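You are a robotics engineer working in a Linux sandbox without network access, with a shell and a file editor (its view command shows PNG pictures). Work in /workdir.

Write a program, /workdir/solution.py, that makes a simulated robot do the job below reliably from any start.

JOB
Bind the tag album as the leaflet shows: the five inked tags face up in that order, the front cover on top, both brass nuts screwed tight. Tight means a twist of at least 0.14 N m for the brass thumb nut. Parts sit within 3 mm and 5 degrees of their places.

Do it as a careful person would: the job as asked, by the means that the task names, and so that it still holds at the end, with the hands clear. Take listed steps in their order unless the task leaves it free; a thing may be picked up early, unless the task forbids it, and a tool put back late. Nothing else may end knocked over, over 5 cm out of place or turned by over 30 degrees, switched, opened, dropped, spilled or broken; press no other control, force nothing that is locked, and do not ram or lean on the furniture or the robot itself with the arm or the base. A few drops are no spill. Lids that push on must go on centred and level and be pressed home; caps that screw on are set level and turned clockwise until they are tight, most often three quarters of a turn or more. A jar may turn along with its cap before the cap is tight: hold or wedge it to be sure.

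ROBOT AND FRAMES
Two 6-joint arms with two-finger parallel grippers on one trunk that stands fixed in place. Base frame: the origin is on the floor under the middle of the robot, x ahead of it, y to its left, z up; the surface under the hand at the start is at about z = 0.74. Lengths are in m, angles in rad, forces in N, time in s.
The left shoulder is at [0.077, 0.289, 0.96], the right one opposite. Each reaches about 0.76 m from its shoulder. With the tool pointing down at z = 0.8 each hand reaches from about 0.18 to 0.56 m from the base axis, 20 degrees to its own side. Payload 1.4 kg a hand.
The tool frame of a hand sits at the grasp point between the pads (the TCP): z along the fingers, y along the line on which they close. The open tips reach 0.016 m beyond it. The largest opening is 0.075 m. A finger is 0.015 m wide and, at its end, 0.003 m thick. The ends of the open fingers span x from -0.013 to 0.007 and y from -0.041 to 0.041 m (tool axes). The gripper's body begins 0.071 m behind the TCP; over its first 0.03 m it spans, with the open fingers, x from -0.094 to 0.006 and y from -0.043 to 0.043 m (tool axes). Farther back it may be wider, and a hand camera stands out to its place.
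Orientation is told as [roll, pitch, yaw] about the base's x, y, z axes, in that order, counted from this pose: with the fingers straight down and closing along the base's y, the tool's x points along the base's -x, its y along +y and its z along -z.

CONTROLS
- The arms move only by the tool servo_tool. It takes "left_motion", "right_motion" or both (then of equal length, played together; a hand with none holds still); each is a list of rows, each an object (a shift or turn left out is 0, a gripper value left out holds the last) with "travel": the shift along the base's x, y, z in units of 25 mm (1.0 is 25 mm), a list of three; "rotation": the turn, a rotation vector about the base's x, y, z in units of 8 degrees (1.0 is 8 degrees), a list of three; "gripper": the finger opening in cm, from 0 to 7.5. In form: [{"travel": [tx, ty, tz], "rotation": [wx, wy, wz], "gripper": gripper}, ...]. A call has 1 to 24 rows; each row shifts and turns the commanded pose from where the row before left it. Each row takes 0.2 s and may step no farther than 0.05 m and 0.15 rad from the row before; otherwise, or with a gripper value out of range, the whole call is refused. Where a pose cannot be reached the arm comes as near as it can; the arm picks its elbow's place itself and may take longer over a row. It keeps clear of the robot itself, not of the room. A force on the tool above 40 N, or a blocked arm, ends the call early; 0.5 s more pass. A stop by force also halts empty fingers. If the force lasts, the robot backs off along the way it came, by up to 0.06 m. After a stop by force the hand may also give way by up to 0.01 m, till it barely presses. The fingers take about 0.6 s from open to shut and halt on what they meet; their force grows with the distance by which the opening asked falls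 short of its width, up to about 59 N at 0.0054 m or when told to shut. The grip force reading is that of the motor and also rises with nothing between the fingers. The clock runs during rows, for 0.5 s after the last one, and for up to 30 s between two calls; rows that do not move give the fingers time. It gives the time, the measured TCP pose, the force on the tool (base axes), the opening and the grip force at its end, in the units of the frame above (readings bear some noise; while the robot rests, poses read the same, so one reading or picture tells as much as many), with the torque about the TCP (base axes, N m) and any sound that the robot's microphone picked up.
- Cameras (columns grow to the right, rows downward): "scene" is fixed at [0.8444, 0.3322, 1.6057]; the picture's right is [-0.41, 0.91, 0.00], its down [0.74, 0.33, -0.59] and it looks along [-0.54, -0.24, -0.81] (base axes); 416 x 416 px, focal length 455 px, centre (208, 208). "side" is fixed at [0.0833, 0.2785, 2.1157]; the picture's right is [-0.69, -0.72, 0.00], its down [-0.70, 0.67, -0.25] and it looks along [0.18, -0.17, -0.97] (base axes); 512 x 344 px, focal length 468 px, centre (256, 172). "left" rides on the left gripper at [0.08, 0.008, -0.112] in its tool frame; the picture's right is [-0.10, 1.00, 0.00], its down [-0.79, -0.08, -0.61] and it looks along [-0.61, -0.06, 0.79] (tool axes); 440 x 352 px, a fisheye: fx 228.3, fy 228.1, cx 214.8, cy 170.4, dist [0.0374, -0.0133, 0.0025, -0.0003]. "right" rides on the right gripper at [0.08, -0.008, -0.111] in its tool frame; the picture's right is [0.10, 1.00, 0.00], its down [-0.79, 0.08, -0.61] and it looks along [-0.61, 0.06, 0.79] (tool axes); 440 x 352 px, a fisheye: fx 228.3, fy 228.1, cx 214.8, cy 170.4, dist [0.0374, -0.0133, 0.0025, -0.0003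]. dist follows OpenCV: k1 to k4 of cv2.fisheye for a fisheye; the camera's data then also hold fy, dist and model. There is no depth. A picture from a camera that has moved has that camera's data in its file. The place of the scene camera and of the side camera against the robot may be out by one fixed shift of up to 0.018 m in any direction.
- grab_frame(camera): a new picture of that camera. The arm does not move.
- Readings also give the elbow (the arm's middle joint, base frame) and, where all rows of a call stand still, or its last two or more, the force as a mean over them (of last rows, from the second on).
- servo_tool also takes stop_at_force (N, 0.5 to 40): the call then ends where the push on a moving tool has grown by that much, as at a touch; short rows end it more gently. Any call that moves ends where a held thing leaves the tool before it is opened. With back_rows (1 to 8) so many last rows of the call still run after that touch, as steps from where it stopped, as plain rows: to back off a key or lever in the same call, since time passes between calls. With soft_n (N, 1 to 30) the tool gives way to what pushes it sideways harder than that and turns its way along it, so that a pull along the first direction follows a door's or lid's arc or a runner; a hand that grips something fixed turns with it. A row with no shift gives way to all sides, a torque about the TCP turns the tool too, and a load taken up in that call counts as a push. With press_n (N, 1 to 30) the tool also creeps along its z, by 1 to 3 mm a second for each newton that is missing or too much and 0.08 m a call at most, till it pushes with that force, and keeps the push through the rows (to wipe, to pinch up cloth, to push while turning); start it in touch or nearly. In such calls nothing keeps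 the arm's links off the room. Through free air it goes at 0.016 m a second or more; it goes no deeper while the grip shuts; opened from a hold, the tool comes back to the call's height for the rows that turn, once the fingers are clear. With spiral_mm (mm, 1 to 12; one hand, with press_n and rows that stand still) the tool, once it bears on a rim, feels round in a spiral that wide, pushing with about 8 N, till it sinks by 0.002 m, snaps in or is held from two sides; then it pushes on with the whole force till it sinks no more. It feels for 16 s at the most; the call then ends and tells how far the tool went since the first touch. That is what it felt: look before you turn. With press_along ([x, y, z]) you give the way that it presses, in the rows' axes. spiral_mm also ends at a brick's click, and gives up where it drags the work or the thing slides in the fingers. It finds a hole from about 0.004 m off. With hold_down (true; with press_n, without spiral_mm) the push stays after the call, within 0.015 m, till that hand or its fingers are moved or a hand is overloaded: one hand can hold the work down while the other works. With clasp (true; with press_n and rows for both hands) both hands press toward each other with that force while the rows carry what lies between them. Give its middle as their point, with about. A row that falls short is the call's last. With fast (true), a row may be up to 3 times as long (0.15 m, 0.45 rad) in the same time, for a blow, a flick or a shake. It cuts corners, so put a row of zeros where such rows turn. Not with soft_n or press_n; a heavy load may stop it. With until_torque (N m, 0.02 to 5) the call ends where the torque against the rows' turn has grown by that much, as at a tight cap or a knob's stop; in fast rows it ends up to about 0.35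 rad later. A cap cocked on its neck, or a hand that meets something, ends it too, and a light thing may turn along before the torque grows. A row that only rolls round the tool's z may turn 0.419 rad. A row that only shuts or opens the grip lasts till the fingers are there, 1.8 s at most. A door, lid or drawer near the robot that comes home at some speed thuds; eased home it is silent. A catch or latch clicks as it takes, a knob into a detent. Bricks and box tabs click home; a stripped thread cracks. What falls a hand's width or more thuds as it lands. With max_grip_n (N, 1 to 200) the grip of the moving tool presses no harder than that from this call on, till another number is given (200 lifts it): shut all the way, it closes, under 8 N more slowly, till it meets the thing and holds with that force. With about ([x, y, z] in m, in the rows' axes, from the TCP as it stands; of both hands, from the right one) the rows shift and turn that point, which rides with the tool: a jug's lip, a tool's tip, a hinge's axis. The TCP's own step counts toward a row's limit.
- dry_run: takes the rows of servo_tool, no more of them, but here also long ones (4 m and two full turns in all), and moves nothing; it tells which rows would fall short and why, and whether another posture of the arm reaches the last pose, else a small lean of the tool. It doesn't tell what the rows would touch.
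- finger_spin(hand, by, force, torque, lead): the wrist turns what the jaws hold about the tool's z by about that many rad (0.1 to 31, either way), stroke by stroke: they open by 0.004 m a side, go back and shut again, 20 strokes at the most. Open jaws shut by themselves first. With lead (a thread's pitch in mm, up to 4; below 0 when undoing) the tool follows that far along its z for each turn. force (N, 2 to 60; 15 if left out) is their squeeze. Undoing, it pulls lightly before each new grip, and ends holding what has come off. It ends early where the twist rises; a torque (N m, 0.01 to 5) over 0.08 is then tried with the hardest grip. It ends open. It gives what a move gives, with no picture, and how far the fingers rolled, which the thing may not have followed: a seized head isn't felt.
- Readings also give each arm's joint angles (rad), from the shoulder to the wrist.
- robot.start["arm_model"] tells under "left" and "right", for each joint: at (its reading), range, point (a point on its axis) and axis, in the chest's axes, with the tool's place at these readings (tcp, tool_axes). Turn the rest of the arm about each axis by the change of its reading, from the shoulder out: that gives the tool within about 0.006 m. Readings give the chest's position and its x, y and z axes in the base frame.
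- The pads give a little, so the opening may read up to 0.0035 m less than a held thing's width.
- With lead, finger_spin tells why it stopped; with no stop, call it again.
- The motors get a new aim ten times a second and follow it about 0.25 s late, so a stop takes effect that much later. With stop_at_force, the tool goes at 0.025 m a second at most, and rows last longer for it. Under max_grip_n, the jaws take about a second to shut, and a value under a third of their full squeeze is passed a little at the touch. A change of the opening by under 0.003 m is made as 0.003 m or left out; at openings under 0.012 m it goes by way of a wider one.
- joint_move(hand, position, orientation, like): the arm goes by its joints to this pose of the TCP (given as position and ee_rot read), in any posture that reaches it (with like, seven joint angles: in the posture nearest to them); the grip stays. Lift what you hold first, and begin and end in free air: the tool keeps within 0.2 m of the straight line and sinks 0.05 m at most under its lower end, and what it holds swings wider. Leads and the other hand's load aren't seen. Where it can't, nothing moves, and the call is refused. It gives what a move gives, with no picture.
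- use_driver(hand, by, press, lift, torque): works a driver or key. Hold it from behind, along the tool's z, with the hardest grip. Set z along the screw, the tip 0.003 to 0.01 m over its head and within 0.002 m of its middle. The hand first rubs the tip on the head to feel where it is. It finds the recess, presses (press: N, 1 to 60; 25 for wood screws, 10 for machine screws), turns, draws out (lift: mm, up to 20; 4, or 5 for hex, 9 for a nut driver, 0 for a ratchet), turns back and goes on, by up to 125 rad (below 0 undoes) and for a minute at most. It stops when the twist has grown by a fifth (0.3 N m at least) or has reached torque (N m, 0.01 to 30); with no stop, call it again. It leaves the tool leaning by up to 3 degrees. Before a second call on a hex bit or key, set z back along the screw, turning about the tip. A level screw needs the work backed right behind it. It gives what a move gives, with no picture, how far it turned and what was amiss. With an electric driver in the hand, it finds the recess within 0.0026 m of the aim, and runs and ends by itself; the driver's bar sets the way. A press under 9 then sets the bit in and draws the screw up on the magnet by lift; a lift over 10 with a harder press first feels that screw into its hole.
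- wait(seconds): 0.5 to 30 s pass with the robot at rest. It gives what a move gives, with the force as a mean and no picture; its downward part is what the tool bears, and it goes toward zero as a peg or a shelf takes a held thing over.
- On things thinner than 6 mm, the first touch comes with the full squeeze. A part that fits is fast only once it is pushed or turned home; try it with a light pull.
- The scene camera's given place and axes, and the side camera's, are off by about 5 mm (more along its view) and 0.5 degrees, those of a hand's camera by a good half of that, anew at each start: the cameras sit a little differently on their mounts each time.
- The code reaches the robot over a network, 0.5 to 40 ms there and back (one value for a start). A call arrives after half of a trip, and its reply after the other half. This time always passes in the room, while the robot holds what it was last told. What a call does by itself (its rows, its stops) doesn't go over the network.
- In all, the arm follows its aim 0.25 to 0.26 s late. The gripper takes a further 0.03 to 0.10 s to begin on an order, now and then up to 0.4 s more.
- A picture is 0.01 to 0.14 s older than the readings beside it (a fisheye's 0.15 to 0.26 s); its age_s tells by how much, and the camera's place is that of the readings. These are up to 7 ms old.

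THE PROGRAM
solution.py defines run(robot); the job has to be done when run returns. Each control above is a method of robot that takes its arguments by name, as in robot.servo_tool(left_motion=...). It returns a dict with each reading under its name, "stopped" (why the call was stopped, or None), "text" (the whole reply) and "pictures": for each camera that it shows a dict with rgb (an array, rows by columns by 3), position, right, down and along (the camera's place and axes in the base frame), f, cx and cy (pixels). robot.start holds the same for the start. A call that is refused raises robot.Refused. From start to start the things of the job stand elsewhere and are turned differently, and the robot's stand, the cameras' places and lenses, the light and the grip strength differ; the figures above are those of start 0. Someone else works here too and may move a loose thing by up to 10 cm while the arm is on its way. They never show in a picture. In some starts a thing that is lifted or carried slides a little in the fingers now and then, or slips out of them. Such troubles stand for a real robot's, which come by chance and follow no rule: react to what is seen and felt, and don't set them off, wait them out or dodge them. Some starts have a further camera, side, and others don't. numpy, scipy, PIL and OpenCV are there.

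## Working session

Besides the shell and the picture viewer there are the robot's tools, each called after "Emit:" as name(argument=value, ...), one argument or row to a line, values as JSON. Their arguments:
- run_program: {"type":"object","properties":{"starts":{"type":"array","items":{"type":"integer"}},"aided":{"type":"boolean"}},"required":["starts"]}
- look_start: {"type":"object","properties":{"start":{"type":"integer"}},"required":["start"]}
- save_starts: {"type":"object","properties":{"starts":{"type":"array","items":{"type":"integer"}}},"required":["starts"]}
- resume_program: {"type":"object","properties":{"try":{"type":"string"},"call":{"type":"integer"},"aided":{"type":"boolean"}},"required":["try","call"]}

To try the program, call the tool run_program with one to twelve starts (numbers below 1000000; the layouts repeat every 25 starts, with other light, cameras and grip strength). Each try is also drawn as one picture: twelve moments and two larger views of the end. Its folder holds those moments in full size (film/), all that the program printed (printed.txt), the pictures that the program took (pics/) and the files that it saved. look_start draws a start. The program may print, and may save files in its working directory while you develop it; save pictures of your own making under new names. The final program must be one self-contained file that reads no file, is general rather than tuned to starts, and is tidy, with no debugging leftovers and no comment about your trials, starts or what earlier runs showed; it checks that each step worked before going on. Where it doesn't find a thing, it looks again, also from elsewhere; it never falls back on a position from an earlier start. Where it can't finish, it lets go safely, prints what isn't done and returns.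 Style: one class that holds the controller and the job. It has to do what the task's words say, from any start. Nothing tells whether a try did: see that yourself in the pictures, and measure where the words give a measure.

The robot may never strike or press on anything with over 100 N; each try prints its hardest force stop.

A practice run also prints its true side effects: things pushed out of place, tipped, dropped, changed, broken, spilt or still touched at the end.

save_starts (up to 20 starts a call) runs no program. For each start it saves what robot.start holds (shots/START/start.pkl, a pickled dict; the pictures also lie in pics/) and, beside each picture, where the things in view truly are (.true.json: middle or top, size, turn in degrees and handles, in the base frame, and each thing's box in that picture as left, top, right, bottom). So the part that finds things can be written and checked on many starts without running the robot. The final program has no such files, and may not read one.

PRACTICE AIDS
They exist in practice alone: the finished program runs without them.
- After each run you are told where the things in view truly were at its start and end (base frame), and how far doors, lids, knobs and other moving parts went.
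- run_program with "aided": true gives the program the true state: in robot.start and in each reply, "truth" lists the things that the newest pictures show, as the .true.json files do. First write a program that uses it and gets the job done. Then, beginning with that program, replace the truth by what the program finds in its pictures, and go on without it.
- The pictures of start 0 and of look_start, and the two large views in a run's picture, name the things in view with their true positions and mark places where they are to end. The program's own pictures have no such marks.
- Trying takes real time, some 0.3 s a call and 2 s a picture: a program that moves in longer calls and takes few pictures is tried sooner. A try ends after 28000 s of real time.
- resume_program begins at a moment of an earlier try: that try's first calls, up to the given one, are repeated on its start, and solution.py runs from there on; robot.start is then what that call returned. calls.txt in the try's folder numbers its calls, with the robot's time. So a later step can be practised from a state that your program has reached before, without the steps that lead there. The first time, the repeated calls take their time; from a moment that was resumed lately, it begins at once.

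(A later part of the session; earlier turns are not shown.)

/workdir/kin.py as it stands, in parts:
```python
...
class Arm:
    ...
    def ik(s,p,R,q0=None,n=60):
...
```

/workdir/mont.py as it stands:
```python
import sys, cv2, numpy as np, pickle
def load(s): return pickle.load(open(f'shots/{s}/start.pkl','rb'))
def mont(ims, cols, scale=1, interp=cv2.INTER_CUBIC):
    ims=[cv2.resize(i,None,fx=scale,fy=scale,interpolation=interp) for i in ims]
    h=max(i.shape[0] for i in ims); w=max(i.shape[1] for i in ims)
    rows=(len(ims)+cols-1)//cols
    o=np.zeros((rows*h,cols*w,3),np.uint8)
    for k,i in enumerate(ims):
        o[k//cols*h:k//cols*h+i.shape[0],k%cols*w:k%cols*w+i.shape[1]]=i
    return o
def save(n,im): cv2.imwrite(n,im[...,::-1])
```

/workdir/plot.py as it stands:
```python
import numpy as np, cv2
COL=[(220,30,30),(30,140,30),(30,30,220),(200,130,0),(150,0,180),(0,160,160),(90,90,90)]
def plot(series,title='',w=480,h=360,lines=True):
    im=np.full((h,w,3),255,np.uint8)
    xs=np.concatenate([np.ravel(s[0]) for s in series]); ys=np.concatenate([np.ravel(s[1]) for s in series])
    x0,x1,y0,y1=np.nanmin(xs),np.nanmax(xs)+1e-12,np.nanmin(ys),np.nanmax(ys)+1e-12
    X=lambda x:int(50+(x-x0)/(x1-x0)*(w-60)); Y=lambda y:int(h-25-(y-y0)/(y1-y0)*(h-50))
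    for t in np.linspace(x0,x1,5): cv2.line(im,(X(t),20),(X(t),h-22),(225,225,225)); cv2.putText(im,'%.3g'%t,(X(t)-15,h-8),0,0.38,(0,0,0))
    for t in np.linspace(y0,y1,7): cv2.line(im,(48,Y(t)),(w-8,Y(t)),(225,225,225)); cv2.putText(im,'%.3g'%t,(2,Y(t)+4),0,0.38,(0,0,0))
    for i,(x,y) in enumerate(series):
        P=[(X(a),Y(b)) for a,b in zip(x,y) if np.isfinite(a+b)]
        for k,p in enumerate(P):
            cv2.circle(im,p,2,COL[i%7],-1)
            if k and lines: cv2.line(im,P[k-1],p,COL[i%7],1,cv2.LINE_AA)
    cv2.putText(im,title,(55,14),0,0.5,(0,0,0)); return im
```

```bash
cd /workdir; df -h . | tail -1; mkdir -p src; cat > src/00_head.py <<'EOF'
"""Binds the tag album: five tags and the front cover onto the posts, then both nuts.

Poses are 4x4 matrices.  A part's frame sits in the middle of its top face, x along
its length towards the tags' eyelet, y towards the edge with the holes.
"""
from types import SimpleNamespace

import cv2
import numpy as np
from scipy.ndimage import gaussian_filter1d
from scipy.spatial.transform import Rotation

HANDS = ("left", "right")
TAGS = ("blue tag", "green tag", "yellow tag", "orange tag", "pink tag")  # as on the leaflet
LEAVES = TAGS + ("front cover",)
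BOARDS = ("tag board", "cover board")
NUTS = ("first nut", "second nut")

TABLE = 0.74
SLAT = 0.008
POSTS = np.array([[-0.034, 0.018], [0.030, 0.018]])
POST_HEIGHT = 0.026
TIP = np.array([0.005, 0.0, 0.015])  # middle of the fingertips in the tool frame
JOINTS = [0, 1, 3, 4, 5, 6]  # the readings that belong to real joints


def turn(vector):
    return cv2.Rodrigues(np.asarray(vector, float))[0]


def pose(place=(0, 0, 0), axes=None):
    result = np.eye(4)
    result[:3, 3] = place
    if axes is not None:
        result[:3, :3] = axes
    return result


def flat(x, y, z=0.0, yaw=0.0):
    return pose((x, y, z), turn((0, 0, yaw)))


def inv(a):
    return pose(-a[:3, :3].T @ a[:3, 3], a[:3, :3].T)


def apply(a, points):
    return np.asarray(points) @ a[:3, :3].T + a[:3, 3]


def rotvec(axes):
    return Rotation.from_matrix(axes).as_rotvec()


def gap(a, b):
    """Shift and turn, in the base's axes, that take pose a to pose b."""
    return np.r_[b[:3, 3] - a[:3, 3], rotvec(b[:3, :3] @ a[:3, :3].T)]


def shifted(a, step):
    return pose(a[:3, 3] + step[:3], turn(step[3:]) @ a[:3, :3])


def yaw_of(a):
    return np.arctan2(a[1, 0], a[0, 0])


def wrap(angle):
    return (angle + np.pi) % (2 * np.pi) - np.pi


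def tool_axes(yaw=0.0, lean=0.0):
    """Fingers down, leaning forward by lean, with the whole hand turned by yaw."""
    return turn((0, 0, yaw)) @ turn((0, -lean, 0)) @ np.diag([-1.0, 1.0, -1.0])


def plate(length, width, thickness, colours, corner=0.0, cut=0.0, pitch=0.006, top_only=False):
    """A flat part with marks along its outline: short stretches of edge to look for."""
    x, y = length / 2, width / 2
    ends = [(x, cut - y), (x, y - cut), (x - cut, y), (-x, y), (-x, -y), (x - cut, -y)]
    outline = np.array(ends if cut else ends[:2] + ends[3:5])
    marks = []
    for side, (a, b) in enumerate(zip(outline, np.roll(outline, -1, 0))):
        size = np.linalg.norm(b - a)
        along, span = (b - a) / size, size - 2 * corner
        count = max(1, round(span / pitch))
        marks += [[*(a + along * (corner + span * (i + 0.5) / count)), along[1], -along[0], span / count, side]
                  for i in range(count)]
    return SimpleNamespace(length=length, width=width, thickness=thickness, outline=outline, top_only=top_only,
                           marks=np.array(marks), colours=np.array(colours, np.float32))


def disc(width, thickness, colours):
    angles = np.arange(24) * np.pi / 12
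    out = np.c_[np.cos(angles), np.sin(angles)]
    marks = np.c_[out * width / 2, out, np.full(24, 0.002), np.arange(24) // 3]
    return SimpleNamespace(length=width, width=width, thickness=thickness, outline=out * width / 2, top_only=False,
                           marks=marks, colours=np.array(colours, np.float32))


# Each shape lists the mixes of red, green and blue that fall across its edge, from the inside out.
INKS = ((-1, 0, 1), (-0.7, 1.2, -0.5), (0, 1, -1), (1, -1, 0), (0.7, -1.1, 0.4))
SHAPES = {name: plate(0.108, 0.054, 0.002, [ink], corner=0.002, cut=0.008, top_only=True)
          for name, ink in zip(TAGS, INKS)}
SHAPES["front cover"] = plate(0.114, 0.058, 0.004, [(-0.3, -0.5, 0), (1, 0, -1)], corner=0.004)
SHAPES["album back"] = plate(0.114, 0.058, 0.005, [(-0.5, -0.3, 0)], corner=0.004)
SHAPES.update({name: plate(0.26, 0.26, 0.008, [(-1, 0, 1)], corner=0.005, pitch=0.0125) for name in BOARDS})
SHAPES.update({name: disc(0.02, 0.012, [(0.3, 0.7, -1)]) for name in NUTS})
SLOTS = {name: slice(6 * i, 6 * i + 6) for i, name in enumerate(HANDS + tuple(SHAPES))}


class Unfinished(Exception):
    """A step of the job could not be done."""


class AlbumBinder:
    def __init__(self, robot):
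        self.robot = robot
        self.reading = robot.start
        self.arms = {hand: self.make_arm(hand) for hand in HANDS}
        self.places = {}  # pose of each part: in the world, or in the tool frame while it is held
        self.holder = {}
        self.spread = np.zeros((6 * len(SLOTS),) * 2)  # joint covariance of the arms' errors and the places
        for hand in HANDS:
            self.doubt(hand, [0.01] * 3 + [0.04] * 3)

    def make_arm(self, hand):
        model = self.robot.start["arm_model"][hand]
        chest = pose(self.reading["chest position"], np.transpose(self.reading["chest axes"]))
        chest[:3, :3] = turn(rotvec(chest[:3, :3]))
        axes = np.array(model["axis"])[JOINTS]
        tool = self.read_pose(hand)
        return SimpleNamespace(
            zero=np.array(model["at"])[JOINTS], limits=np.array(model["range"])[JOINTS],
            points=apply(chest, model["point"])[JOINTS],
            axes=axes / np.linalg.norm(axes, axis=1)[:, None] @ chest[:3, :3].T,
            rest=chest @ pose(model["tcp"], turn(rotvec(np.transpose(model["tool_axes"])))),
            mount=inv(tool) @ self.camera_pose(self.robot.start["pictures"][hand]),
            command=tool, error=np.eye(4), seen_at=tool)

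    def read_pose(self, hand):
        axes = Rotation.from_euler("xyz", self.reading[hand + "_ee_rot"]).as_matrix() @ tool_axes()
        return pose(self.reading[hand + "_position"], axes)

    def tool(self, hand):
        """Where the tool truly is, as far as the pictures have shown."""
        return self.read_pose(hand) @ self.arms[hand].error

    def place(self, name):
        return self.tool(self.holder[name]) @ self.places[name] if name in self.holder else self.places[name]

EOF
cat > src/20_see.py <<'EOF'
    # ------------------------------------------------------------------ pictures

    @staticmethod
    def camera_pose(picture):
        axes = np.transpose([picture["right"], picture["down"], picture["along"]])
        return pose(picture["position"], turn(rotvec(axes)))

    def make_view(self, hand, picture):
        return SimpleNamespace(hand=hand, image=picture["rgb"].astype(np.float32), dist=picture["dist"],
                               focal=np.array([picture["f"], picture["fy"]]),
                               centre=np.array([picture["cx"], picture["cy"]]),
                               opening=self.reading[hand + "_width"], support={})

    def pixels(self, view, points):
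        """Pixels of points given in the tool frame."""
        p = apply(inv(self.arms[view.hand].mount), points)
        radius = np.maximum(np.hypot(p[..., 0], p[..., 1]), 1e-12)
        angle = np.arctan2(radius, p[..., 2])
        bent = angle * np.polyval([*view.dist[::-1], 1.0], angle ** 2)
        return p[..., :2] * (bent / radius)[..., None] * view.focal + view.centre

    @staticmethod
    def sample(view, pixels):
        at = pixels.reshape(-1, pixels.shape[-2], 2).astype(np.float32)
        return cv2.remap(view.image, at, None, cv2.INTER_LINEAR).reshape(*pixels.shape[:-1], 3)

    def in_tool(self, view, name):
        return inv(self.tool(view.hand)) @ self.place(name)

    def shadow(self, view, corners):
        """Outline in the picture of the convex body with these corners (tool frame)."""
        points = np.asarray(corners)
        blends = np.linspace(0, 0.5, 3)[:, None, None, None]
        pixels = self.pixels(view, points[:, None] * blends + points[None] * (1 - blends)).reshape(-1, 2)
        return cv2.convexHull(pixels.astype(np.float32))[:, 0]

    def part_shadow(self, view, name):
        shape = SHAPES[name]
        outline = shape.outline[::max(1, len(shape.outline) // 12)]
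        corners = [(x, y, z) for x, y in outline for z in (0, -shape.thickness)]
        return self.shadow(view, apply(self.in_tool(view, name), corners))

    def gripper_shadows(self, view):
        finger = np.array([[0.007, 0, 0.016], [0.007, 0.003, 0.016], [0.002, 0, 0.016], [0.007, 0, -0.07],
                           [0.007, 0.026, -0.052], [0.007, 0.027, -0.068], [-0.07, 0, -0.07], [-0.07, 0.02, -0.07]])
        fingers = [(finger + [0, view.opening / 2, 0]) * [1, side, 1] for side in (-1, 1)]
        body = [(x, y, z) for x in (0.007, -0.09) for y in (-0.056, 0.056) for z in (-0.063, -0.2)]
        return [self.shadow(view, corners) for corners in fingers + [body]]

    def clearance(self, view, pixels, shadows):
        """How many pixels each one lies from the picture's rim and from the given outlines."""
        height, width = view.image.shape[:2]
        middle = pixels - [width / 2, height / 2]
        clear = np.minimum(([width / 2, height / 2] - np.abs(middle)).min(-1), 245 - np.linalg.norm(middle, axis=-1))
        for outline in shadows:
            sides = np.roll(outline, -1, 0) - outline
            normals = sides[:, ::-1] * [1, -1] / np.maximum(np.linalg.norm(sides, axis=1), 1e-6)[:, None]
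            clear = np.minimum(clear, (pixels @ normals.T - (outline * normals).sum(1)).max(-1))
        return clear

    def shadows_over(self, view, name):
        """Outlines of everything that can hide the part."""
        if not hasattr(view, "gripper"):
            view.gripper = self.gripper_shadows(view)
        level = self.place(name)[2, 3] + 0.0005
        above = [other for other in self.places if other not in BOARDS and self.place(other)[2, 3] > level
                 and self.in_tool(view, other)[2, 3] > -0.05]
        return view.gripper + [self.part_shadow(view, other) for other in above]

    # ------------------------------------------------------------------ tracking by edges

    def doubt(self, name, sigmas, keep=False):
        """Sets how unsure a pose is along and about its own axes; with keep, adds to that."""
        slot = SLOTS[name]
        if not keep:
            self.spread[slot, :] = self.spread[:, slot] = 0
        self.spread[slot, slot] += np.diag(np.square(sigmas))

    def lay(self, name, place, sigma, height_sigma=0.0):
        """Notes a part as lying flat at a place known to about sigma."""
        self.holder.pop(name, None)
        self.places[name] = flat(*place[:3, 3], yaw_of(place))
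        self.doubt(name, [sigma, sigma, height_sigma, 0, 0, min(sigma / 0.04, 0.12)])

    def marks(self, view, name, shadows):
        """The visible marks of a part's outline and how their pixels follow the unknown poses."""
        shape, frame = SHAPES[name], self.in_tool(view, name)
        eye = apply(inv(frame), self.arms[view.hand].mount[:3, 3])
        xy, out, size, side = np.hsplit(shape.marks, [2, 4, 5])
        facing = ((eye[:2] - xy) * out).sum(1) > 0
        local = np.c_[xy, -shape.thickness * (facing & (not shape.top_only))]
        along = np.c_[-out[:, 1], out[:, 0], np.zeros(len(xy))] * size
        strip = self.pixels(view, apply(frame, local[:, None] + along[:, None] * np.linspace(-0.42, 0.42, 7)[:, None]))
        points, pixel = apply(frame, local), strip[:, 3]
        run = strip[:, -1] - strip[:, 0]
        length = np.maximum(np.linalg.norm(run, axis=1), 1e-9)
        normal = run[:, ::-1] * [-1, 1] / length[:, None]
        slope = ((self.pixels(view, points[:, None] + 1e-5 * np.eye(3)) - pixel[:, None]) * normal[:, None]).sum(2) / 1e-5
        jacobian = np.zeros((len(xy), len(self.spread)))
        own = slope @ frame[:3, :3]
        jacobian[:, SLOTS[name]] = np.c_[own, np.cross(local, own)]
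        if self.holder.get(name) != view.hand:
            jacobian[:, SLOTS[view.hand]] = -np.c_[slope, np.cross(points, slope)]
        clear = self.clearance(view, strip[:, ::3], shadows).min(1)
        keep = (clear > 3) & (length > 0.8) & (np.linalg.norm(points, axis=1) < 0.5)
        return SimpleNamespace(strip=strip[keep], normal=normal[keep], jacobian=jacobian[keep], clear=clear[keep],
                               side=side[keep, 0].astype(int), local=local[keep])

    def find_edges(self, view, name, marks, reach):
        """Offset along the normal, and strength, of the best edge within reach of each mark."""
        steps = np.arange(-np.ceil(reach.max()) - 3, np.ceil(reach.max()) + 3.1, 0.5)
        lines = marks.strip[:, :, None] + marks.normal[:, None, None] * steps[:, None]
        profile = self.sample(view, lines).mean(1) @ SHAPES[name].colours.T
        fall = (-2 * gaussian_filter1d(profile, 1.6, axis=1, order=1, mode="nearest")).max(2)
        peak = (fall[:, 1:-1] >= fall[:, :-2]) & (fall[:, 1:-1] >= fall[:, 2:])
        distance = np.abs(steps[1:-1]) / reach[:, None]
        merit = np.where(peak & (distance <= 1), fall[:, 1:-1] * (1 - 0.4 * distance ** 2), 0)
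        rows, best = np.arange(len(fall)), merit.argmax(1) + 1
        before, strength, after = (fall[rows, best + i] for i in (-1, 0, 1))
        offset = steps[best] + 0.25 * (after - before) / np.maximum(2 * strength - before - after, 1e-6)
        return offset, np.where(merit.max(1) > 0, strength, 0)

    def correct(self, step):
        for name, slot in SLOTS.items():
            change = pose(step[slot][:3], turn(step[slot][3:]))
            if name in HANDS:
                self.arms[name].error = self.arms[name].error @ change
            elif name in self.places:
                self.places[name] = self.places[name] @ change

    def fit(self, view, names):
        """One update of the arm's error and the parts' places from their edges in a picture."""
        prior, total, posterior = self.spread, np.zeros(len(self.spread)), self.spread
        for round_ in range(7):
            if round_ in (0, 2, 4):
                shadows = {name: self.shadows_over(view, name) for name in names}
            view.edges = {}
            for name in names:
                marks = self.marks(view, name, shadows[name])
                if len(marks.side):
                    sigma = np.sqrt(np.einsum("ij,ij->i", marks.jacobian @ prior, marks.jacobian))
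                    reach = np.clip(np.minimum(2.5 * sigma, 16) * 0.55 ** round_, 2.2, None)
                    marks.reach = np.minimum(reach, np.maximum(marks.clear - 2, 2.2))
                    marks.offset, strength = self.find_edges(view, name, marks, marks.reach)
                    marks.trust = np.clip((strength - 1.5) / 4, 0, 1)
                    marks.variance = 0.2 ** 2 + 0.12 ** 2 * np.bincount(marks.side)[marks.side]
                    view.edges[name] = marks
            if not view.edges:
                break
            jacobian, offset, reach, trust, variance = (
                np.concatenate([getattr(marks, key) for marks in view.edges.values()])
                for key in ("jacobian", "offset", "reach", "trust", "variance"))
            step = np.zeros(len(prior))
            for tightness in (0.8, 0.5, 0.3, 0.25):
                weight = trust / variance / (1 + ((offset - jacobian @ step) / (tightness * reach)) ** 2) ** 2
                weight *= (2.2 / reach) ** 2
                posterior = np.linalg.solve(np.eye(len(prior)) + prior @ (jacobian.T * weight) @ jacobian, prior)
                step = posterior @ jacobian.T @ (weight * (offset + jacobian @ total)) - total
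            total += step
            self.correct(step)
        self.spread = (posterior + posterior.T) / 2
        for name, marks in view.edges.items():
            marks.good = (marks.trust > 0.3) & (np.abs(marks.offset) < 0.9)
            view.support[name] = (marks.good.mean(), len(marks.good))

EOF
cat > dv.py <<'EOF'
import numpy as np, cv2, glob, pickle, types, json, sys
from mont import *
np.set_printoptions(precision=2,suppress=True,linewidth=220)
def build(extra=()):
    src=''.join(open(f).read() for f in sorted(glob.glob('/workdir/src/*.py'))+list(extra))
    open('/workdir/built.py','w').write(src)
    import importlib, built; return importlib.reload(built)
def draw(S,b,view,scale=2.5,shadows=True,rows=260):
    im=cv2.resize((255*(view.image/255.)**.8).astype(np.uint8),None,fx=scale,fy=scale,interpolation=cv2.INTER_CUBIC)
    P=lambda u:tuple(int(round(v)) for v in ((np.asarray(u)+.5)*scale-.5)*8)
    if shadows:
        for o in getattr(view,'gripper',[]): cv2.polylines(im,[np.array([P(u) for u in o])],True,(0,160,255),1,cv2.LINE_AA,3)
    for n,m in getattr(view,'edges',{}).items():
        for s,g in zip(m.strip,m.good): cv2.line(im,P(s[1]),P(s[-2]),(0,255,255) if g else (255,0,0),1,cv2.LINE_AA,3)
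    if 'album back' in b.places:
        for p in S.POSTS: cv2.circle(im,P(b.pixels(view,S.apply(b.in_tool(view,'album back'),[*p,S.POST_HEIGHT]))),12,(255,255,255),-1,cv2.LINE_AA,3)
    for n in b.holder:
        for p in (S.POSTS if n in S.LEAVES else [(0,0)]): cv2.circle(im,P(b.pixels(view,S.apply(b.in_tool(view,n),[*p,0]))),24,(0,255,0),1,cv2.LINE_AA,3)
    return im[:int(rows*scale)]
NAMES={'album back':'album back','album front cover':'front cover','album tag board':'tag board','album cover board':'cover board',**{c+' album tag':c+' tag' for c in('blue','green','yellow','orange','pink')}}
def true_places(S,things):
    out={}; k=0
    for t in things:
        n=NAMES.get(t['name'])
        if 'nut' in t['name']: n=S.NUTS[k]; k+=1
        if n: out[n]=S.flat(*t['centre'][:2],t['foot_top_z'][0]+S.SHAPES[n].thickness,np.radians(t['yaw']+90))
    return out
EOF
cat > t1.py <<'EOF'
from dv import *; import kin, time
from plot import plot
S=build(); ims=[]; pl=[]
for run in ('004_start0','004_start2'):
  L=pickle.load(open(f'runs/{run}/log.pkl','rb')); st=L[0][2]
  b=S.AlbumBinder(types.SimpleNamespace(start=st))
  for n,T in true_places(S,st['truth']).items(): b.lay(n,T,0.001)
  for h in S.HANDS:
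    a=kin.Arm(st,h); D=[];Q=[]
    for n,k,r,m in L[1:]:
        if n=='servo_tool': b.reading=r
        elif m[0]==('idpic',h):
            v=b.make_view(h,r['pictures'][h]); b.doubt(h,[.003]*3+[.02]*3,keep=True); t=time.time(); b.fit(v,list(b.places)); t=time.time()-t
            if not D: b.doubt(h,[.003]*3+[.02]*3); b.fit(v,list(b.places)); ims.append(draw(S,b,v,2.2)); print(t,v.support)
            q=np.array(b.reading[h+'_joint angles'])[kin.J]; T=b.tool(h); Q.append(q); D.append(a.ik(T[:3,3],T[:3,:3],q)[0]-q)
    D=np.array(D)*1000;Q=np.array(Q)*1000; print(run,h,D.mean(0),D.std(0))
    for j in range(6): pl.append(plot([(Q[:,j]-Q[:,j].mean(),D[:,j])],f'{run} {h} j{j}',330,250))
save('v/a.png',mont(ims,2)); save('v/b.png',mont(pl,6))
EOF
python3 t1.py
```

```text
/dev/vda        252G  1.6G   80G   2% /
0.12659239768981934 {'album back': (np.float64(0.9777777777777777), 45), 'blue tag': (np.float64(1.0), 23), 'green tag': (np.float64(0.9791666666666666), 48), 'yellow tag': (np.float64(1.0), 48), 'pink tag': (np.float64(1.0), 48), 'front cover': (np.float64(0.8333333333333334), 18), 'first nut': (np.float64(0.5), 14), 'second nut': (np.float64(0.5), 12), 'tag board': (np.float64(1.0), 21), 'cover board': (np.float64(1.0), 36)}
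004_start0 left [-16.75  -1.01   5.59  13.12 -34.05 -41.7 ] [4.97 2.42 2.41 2.55 4.5  4.21]
0.10920190811157227 {'album back': (np.float64(0.9807692307692307), 52), 'blue tag': (np.float64(1.0), 13), 'green tag': (np.float64(1.0), 48), 'yellow tag': (np.float64(1.0), 40), 'pink tag': (np.float64(1.0), 48), 'front cover': (np.float64(0.8695652173913043), 23), 'first nut': (np.float64(0.5), 16), 'second nut': (np.float64(0.5294117647058824), 17), 'tag board': (np.float64(0.9393939393939394), 33), 'cover board': (np.float64(1.0), 28)}
004_start0 right [  2.38  13.84  -7.69 -10.19  27.49  35.7 ] [3.92 2.03 3.36 2.25 3.29 2.99]
0.10523700714111328 {'album back': (np.float64(1.0), 52), 'blue tag': (np.float64(1.0), 15), 'green tag': (np.float64(1.0), 48), 'yellow tag': (np.float64(1.0), 32), 'pink tag': (np.float64(1.0), 46), 'front cover': (np.float64(0.8125), 16), 'first nut': (np.float64(0.47058823529411764), 17), 'second nut': (np.float64(0.5), 14), 'cover board': (np.float64(1.0), 35), 'tag board': (np.float64(0.8888888888888888), 27)}
004_start2 left [  6.18 -12.42  40.09 -42.2   35.23  57.93] [4.24 1.32 1.6  1.95 3.24 2.63]
0.10795283317565918 {'album back': (np.float64(1.0), 48), 'blue tag': (np.float64(1.0), 17), 'green tag': (np.float64(1.0), 48), 'yellow tag': (np.float64(1.0), 31), 'orange tag': (np.float64(1.0), 6), 'pink tag': (np.float64(1.0), 48), 'front cover': (np.float64(0.6086956521739131), 23), 'first nut': (np.float64(0.5), 24), 'second nut': (np.float64(0.5), 20), 'cover board': (np.float64(1.0), 25), 'tag board': (np.float64(1.0), 34)}
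004_start2 right [ -9.17 -18.24  44.03 -44.63 -27.13 -40.73] [3.72 1.91 2.07 2.19 3.06 3.33]
```

View /workdir/v/a.png

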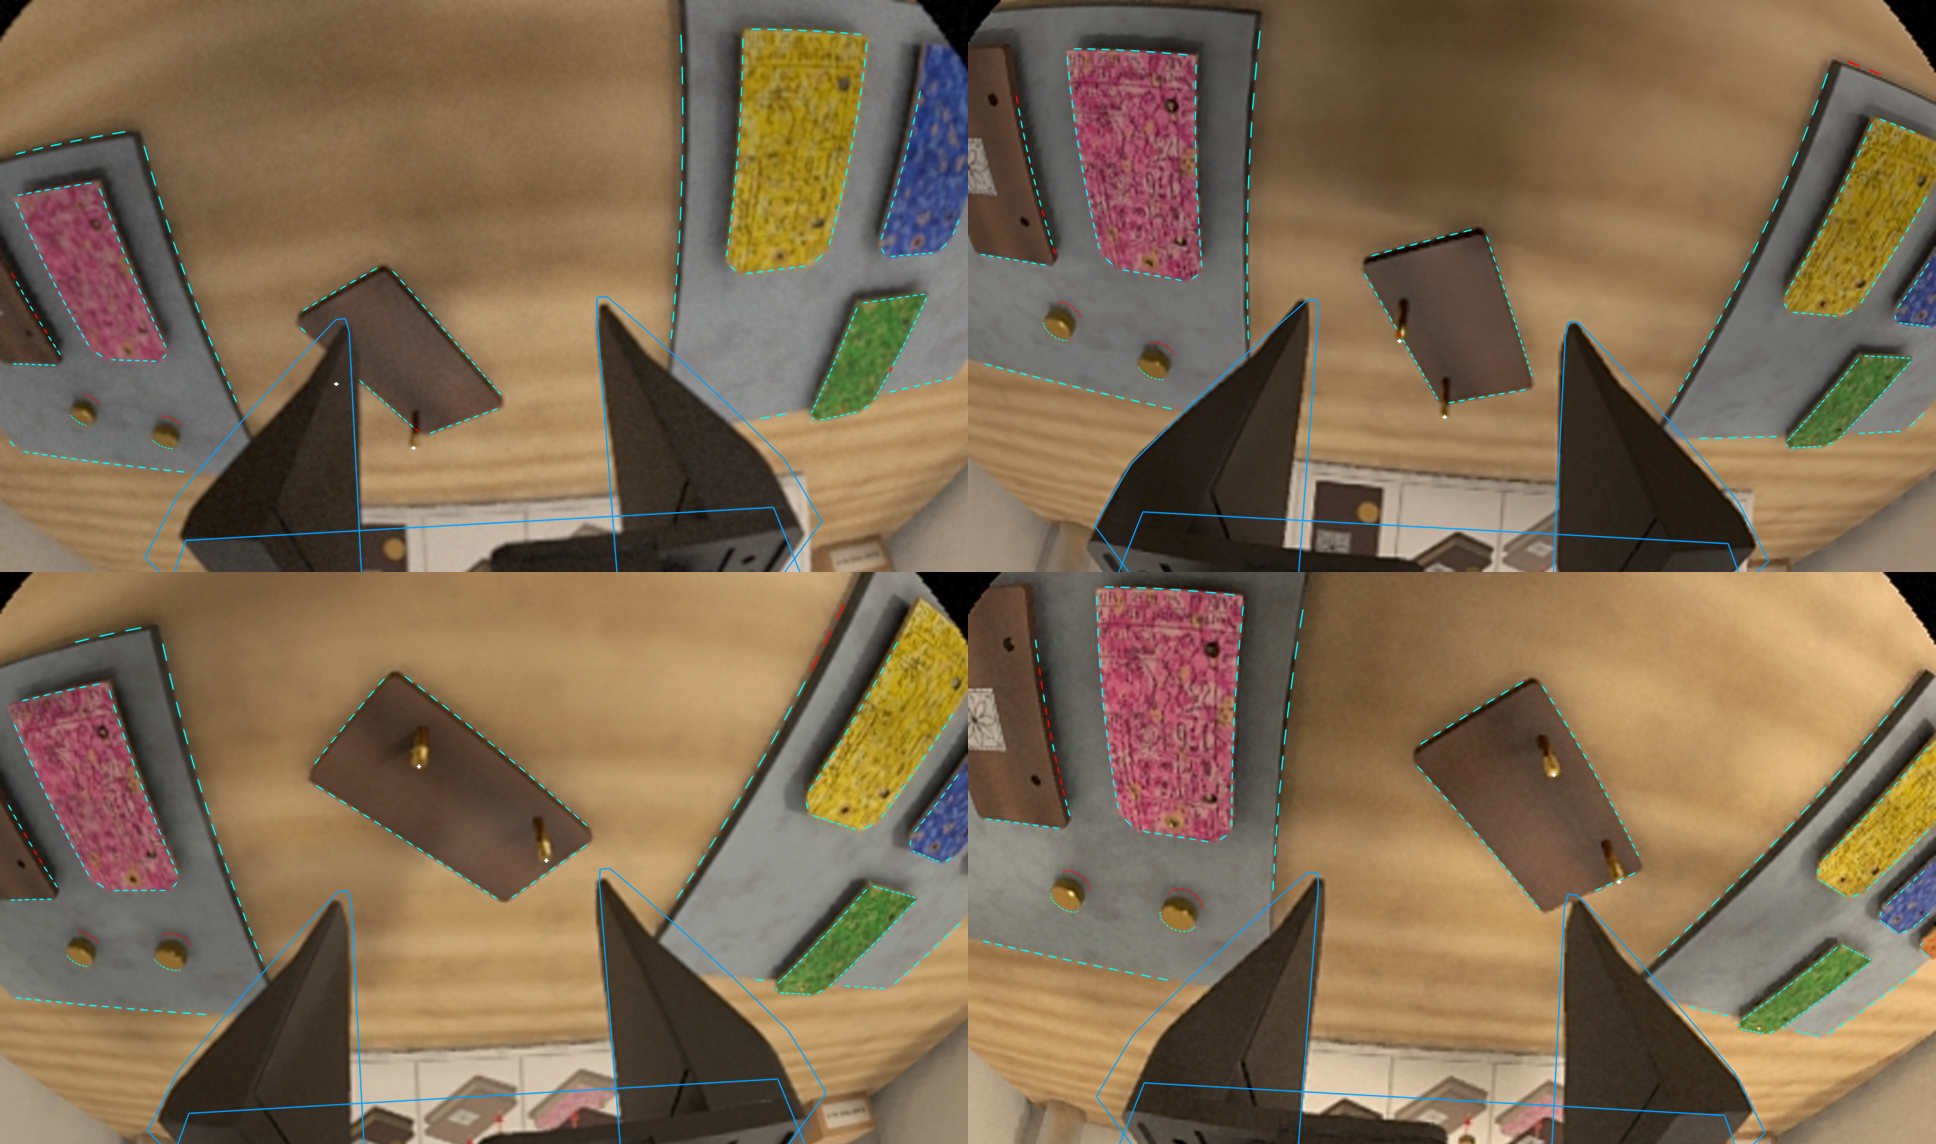

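View /workdir/v/b.png

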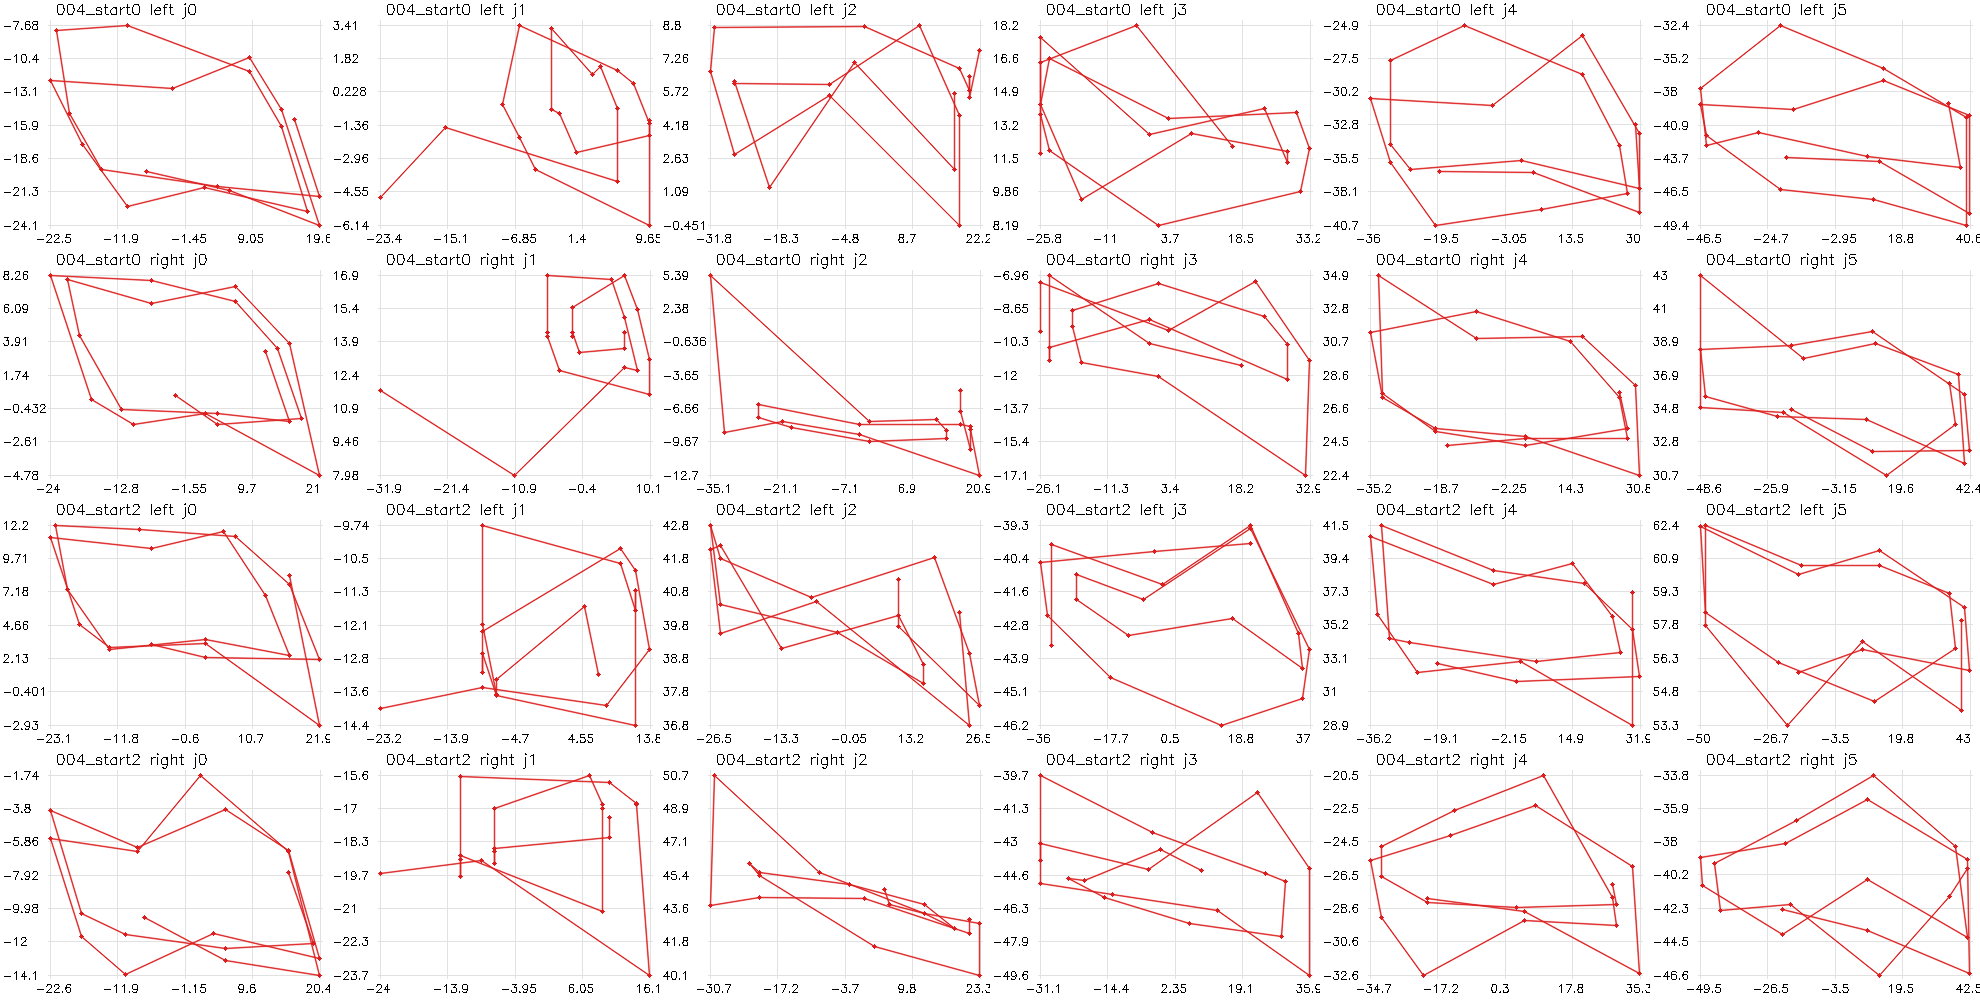

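```bash
cd /workdir; ls; ls src runs; cat src/00_head.py
```

```text
a2.py
built.py
cam.py
devh.py
dv.py
exp2.py
exp3.py
exp4.py
k1.py
kin.py
m1.py
m2.py
m3.py
mont.py
pics
plot.py
runs
shots
solution.py
src
start0
t1.py
tr.py
v
runs:
003_start0
004_start0
004_start2
005_start0
006_start0
006_start10
006_start12
006_start2
006_start6

src:
00_head.py
20_see.py
"""Binds the tag album: five tags and the front cover onto the posts, then both nuts.

Poses are 4x4 matrices.  A part's frame sits in the middle of its top face, x along
its length towards the tags' eyelet, y towards the edge with the holes.
"""
from types import SimpleNamespace

import cv2
import numpy as np
from scipy.ndimage import gaussian_filter1d
from scipy.spatial.transform import Rotation

HANDS = ("left", "right")
TAGS = ("blue tag", "green tag", "yellow tag", "orange tag", "pink tag")  # as on the leaflet
LEAVES = TAGS + ("front cover",)
BOARDS = ("tag board", "cover board")
NUTS = ("first nut", "second nut")

TABLE = 0.74
SLAT = 0.008
POSTS = np.array([[-0.034, 0.018], [0.030, 0.018]])
POST_HEIGHT = 0.026
TIP = np.array([0.005, 0.0, 0.015])  # middle of the fingertips in the tool frame
JOINTS = [0, 1, 3, 4, 5, 6]  # the readings that belong to real joints


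def turn(vector):
    return cv2.Rodrigues(np.asarray(vector, float))[0]


def pose(place=(0, 0, 0), axes=None):
    result = np.eye(4)
    result[:3, 3] = place
    if axes is not None:
        result[:3, :3] = axes
    return result


def flat(x, y, z=0.0, yaw=0.0):
    return pose((x, y, z), turn((0, 0, yaw)))


def inv(a):
    return pose(-a[:3, :3].T @ a[:3, 3], a[:3, :3].T)


def apply(a, points):
    return np.asarray(points) @ a[:3, :3].T + a[:3, 3]


def rotvec(axes):
    return Rotation.from_matrix(axes).as_rotvec()


def gap(a, b):
    """Shift and turn, in the base's axes, that take pose a to pose b."""
    return np.r_[b[:3, 3] - a[:3, 3], rotvec(b[:3, :3] @ a[:3, :3].T)]


def shifted(a, step):
    return pose(a[:3, 3] + step[:3], turn(step[3:]) @ a[:3, :3])


def yaw_of(a):
    return np.arctan2(a[1, 0], a[0, 0])


def wrap(angle):
    return (angle + np.pi) % (2 * np.pi) - np.pi


def tool_axes(yaw=0.0, lean=0.0):
    """Fingers down, leaning forward by lean, with the whole hand turned by yaw."""
    return turn((0, 0, yaw)) @ turn((0, -lean, 0)) @ np.diag([-1.0, 1.0, -1.0])


def plate(length, width, thickness, colours, corner=0.0, cut=0.0, pitch=0.006, top_only=False):
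    """A flat part with marks along its outline: short stretches of edge to look for."""
    x, y = length / 2, width / 2
    ends = [(x, cut - y), (x, y - cut), (x - cut, y), (-x, y), (-x, -y), (x - cut, -y)]
    outline = np.array(ends if cut else ends[:2] + ends[3:5])
    marks = []
    for side, (a, b) in enumerate(zip(outline, np.roll(outline, -1, 0))):
        size = np.linalg.norm(b - a)
        along, span = (b - a) / size, size - 2 * corner
        count = max(1, round(span / pitch))
        marks += [[*(a + along * (corner + span * (i + 0.5) / count)), along[1], -along[0], span / count, side]
                  for i in range(count)]
    return SimpleNamespace(length=length, width=width, thickness=thickness, outline=outline, top_only=top_only,
                           marks=np.array(marks), colours=np.array(colours, np.float32))


def disc(width, thickness, colours):
    angles = np.arange(24) * np.pi / 12
    out = np.c_[np.cos(angles), np.sin(angles)]
    marks = np.c_[out * width / 2, out, np.full(24, 0.002), np.arange(24) // 3]
    return SimpleNamespace(length=width, width=width, thickness=thickness, outline=out * width / 2, top_only=False,
                           marks=marks, colours=np.array(colours, np.float32))


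# Each shape lists the mixes of red, green and blue that fall across its edge, from the inside out.
INKS = ((-1, 0, 1), (-0.7, 1.2, -0.5), (0, 1, -1), (1, -1, 0), (0.7, -1.1, 0.4))
SHAPES = {name: plate(0.108, 0.054, 0.002, [ink], corner=0.002, cut=0.008, top_only=True)
          for name, ink in zip(TAGS, INKS)}
SHAPES["front cover"] = plate(0.114, 0.058, 0.004, [(-0.3, -0.5, 0), (1, 0, -1)], corner=0.004)
SHAPES["album back"] = plate(0.114, 0.058, 0.005, [(-0.5, -0.3, 0)], corner=0.004)
SHAPES.update({name: plate(0.26, 0.26, 0.008, [(-1, 0, 1)], corner=0.005, pitch=0.0125) for name in BOARDS})
SHAPES.update({name: disc(0.02, 0.012, [(0.3, 0.7, -1)]) for name in NUTS})
SLOTS = {name: slice(6 * i, 6 * i + 6) for i, name in enumerate(HANDS + tuple(SHAPES))}


class Unfinished(Exception):
    """A step of the job could not be done."""


class AlbumBinder:
    def __init__(self, robot):
        self.robot = robot
        self.reading = robot.start
        self.arms = {hand: self.make_arm(hand) for hand in HANDS}
        self.places = {}  # pose of each part: in the world, or in the tool frame while it is held
        self.holder = {}
        self.spread = np.zeros((6 * len(SLOTS),) * 2)  # joint covariance of the arms' errors and the places
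        for hand in HANDS:
            self.doubt(hand, [0.01] * 3 + [0.04] * 3)

    def make_arm(self, hand):
        model = self.robot.start["arm_model"][hand]
        chest = pose(self.reading["chest position"], np.transpose(self.reading["chest axes"]))
        chest[:3, :3] = turn(rotvec(chest[:3, :3]))
        axes = np.array(model["axis"])[JOINTS]
        tool = self.read_pose(hand)
        return SimpleNamespace(
            zero=np.array(model["at"])[JOINTS], limits=np.array(model["range"])[JOINTS],
            points=apply(chest, model["point"])[JOINTS],
            axes=axes / np.linalg.norm(axes, axis=1)[:, None] @ chest[:3, :3].T,
            rest=chest @ pose(model["tcp"], turn(rotvec(np.transpose(model["tool_axes"])))),
            mount=inv(tool) @ self.camera_pose(self.robot.start["pictures"][hand]),
            command=tool, error=np.eye(4), seen_at=tool)

    def read_pose(self, hand):
        axes = Rotation.from_euler("xyz", self.reading[hand + "_ee_rot"]).as_matrix() @ tool_axes()
        return pose(self.reading[hand + "_position"], axes)

    def tool(self, hand):
        """Where the tool truly is, as far as the pictures have shown."""
        return self.read_pose(hand) @ self.arms[hand].error

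    def place(self, name):
        return self.tool(self.holder[name]) @ self.places[name] if name in self.holder else self.places[name]
```

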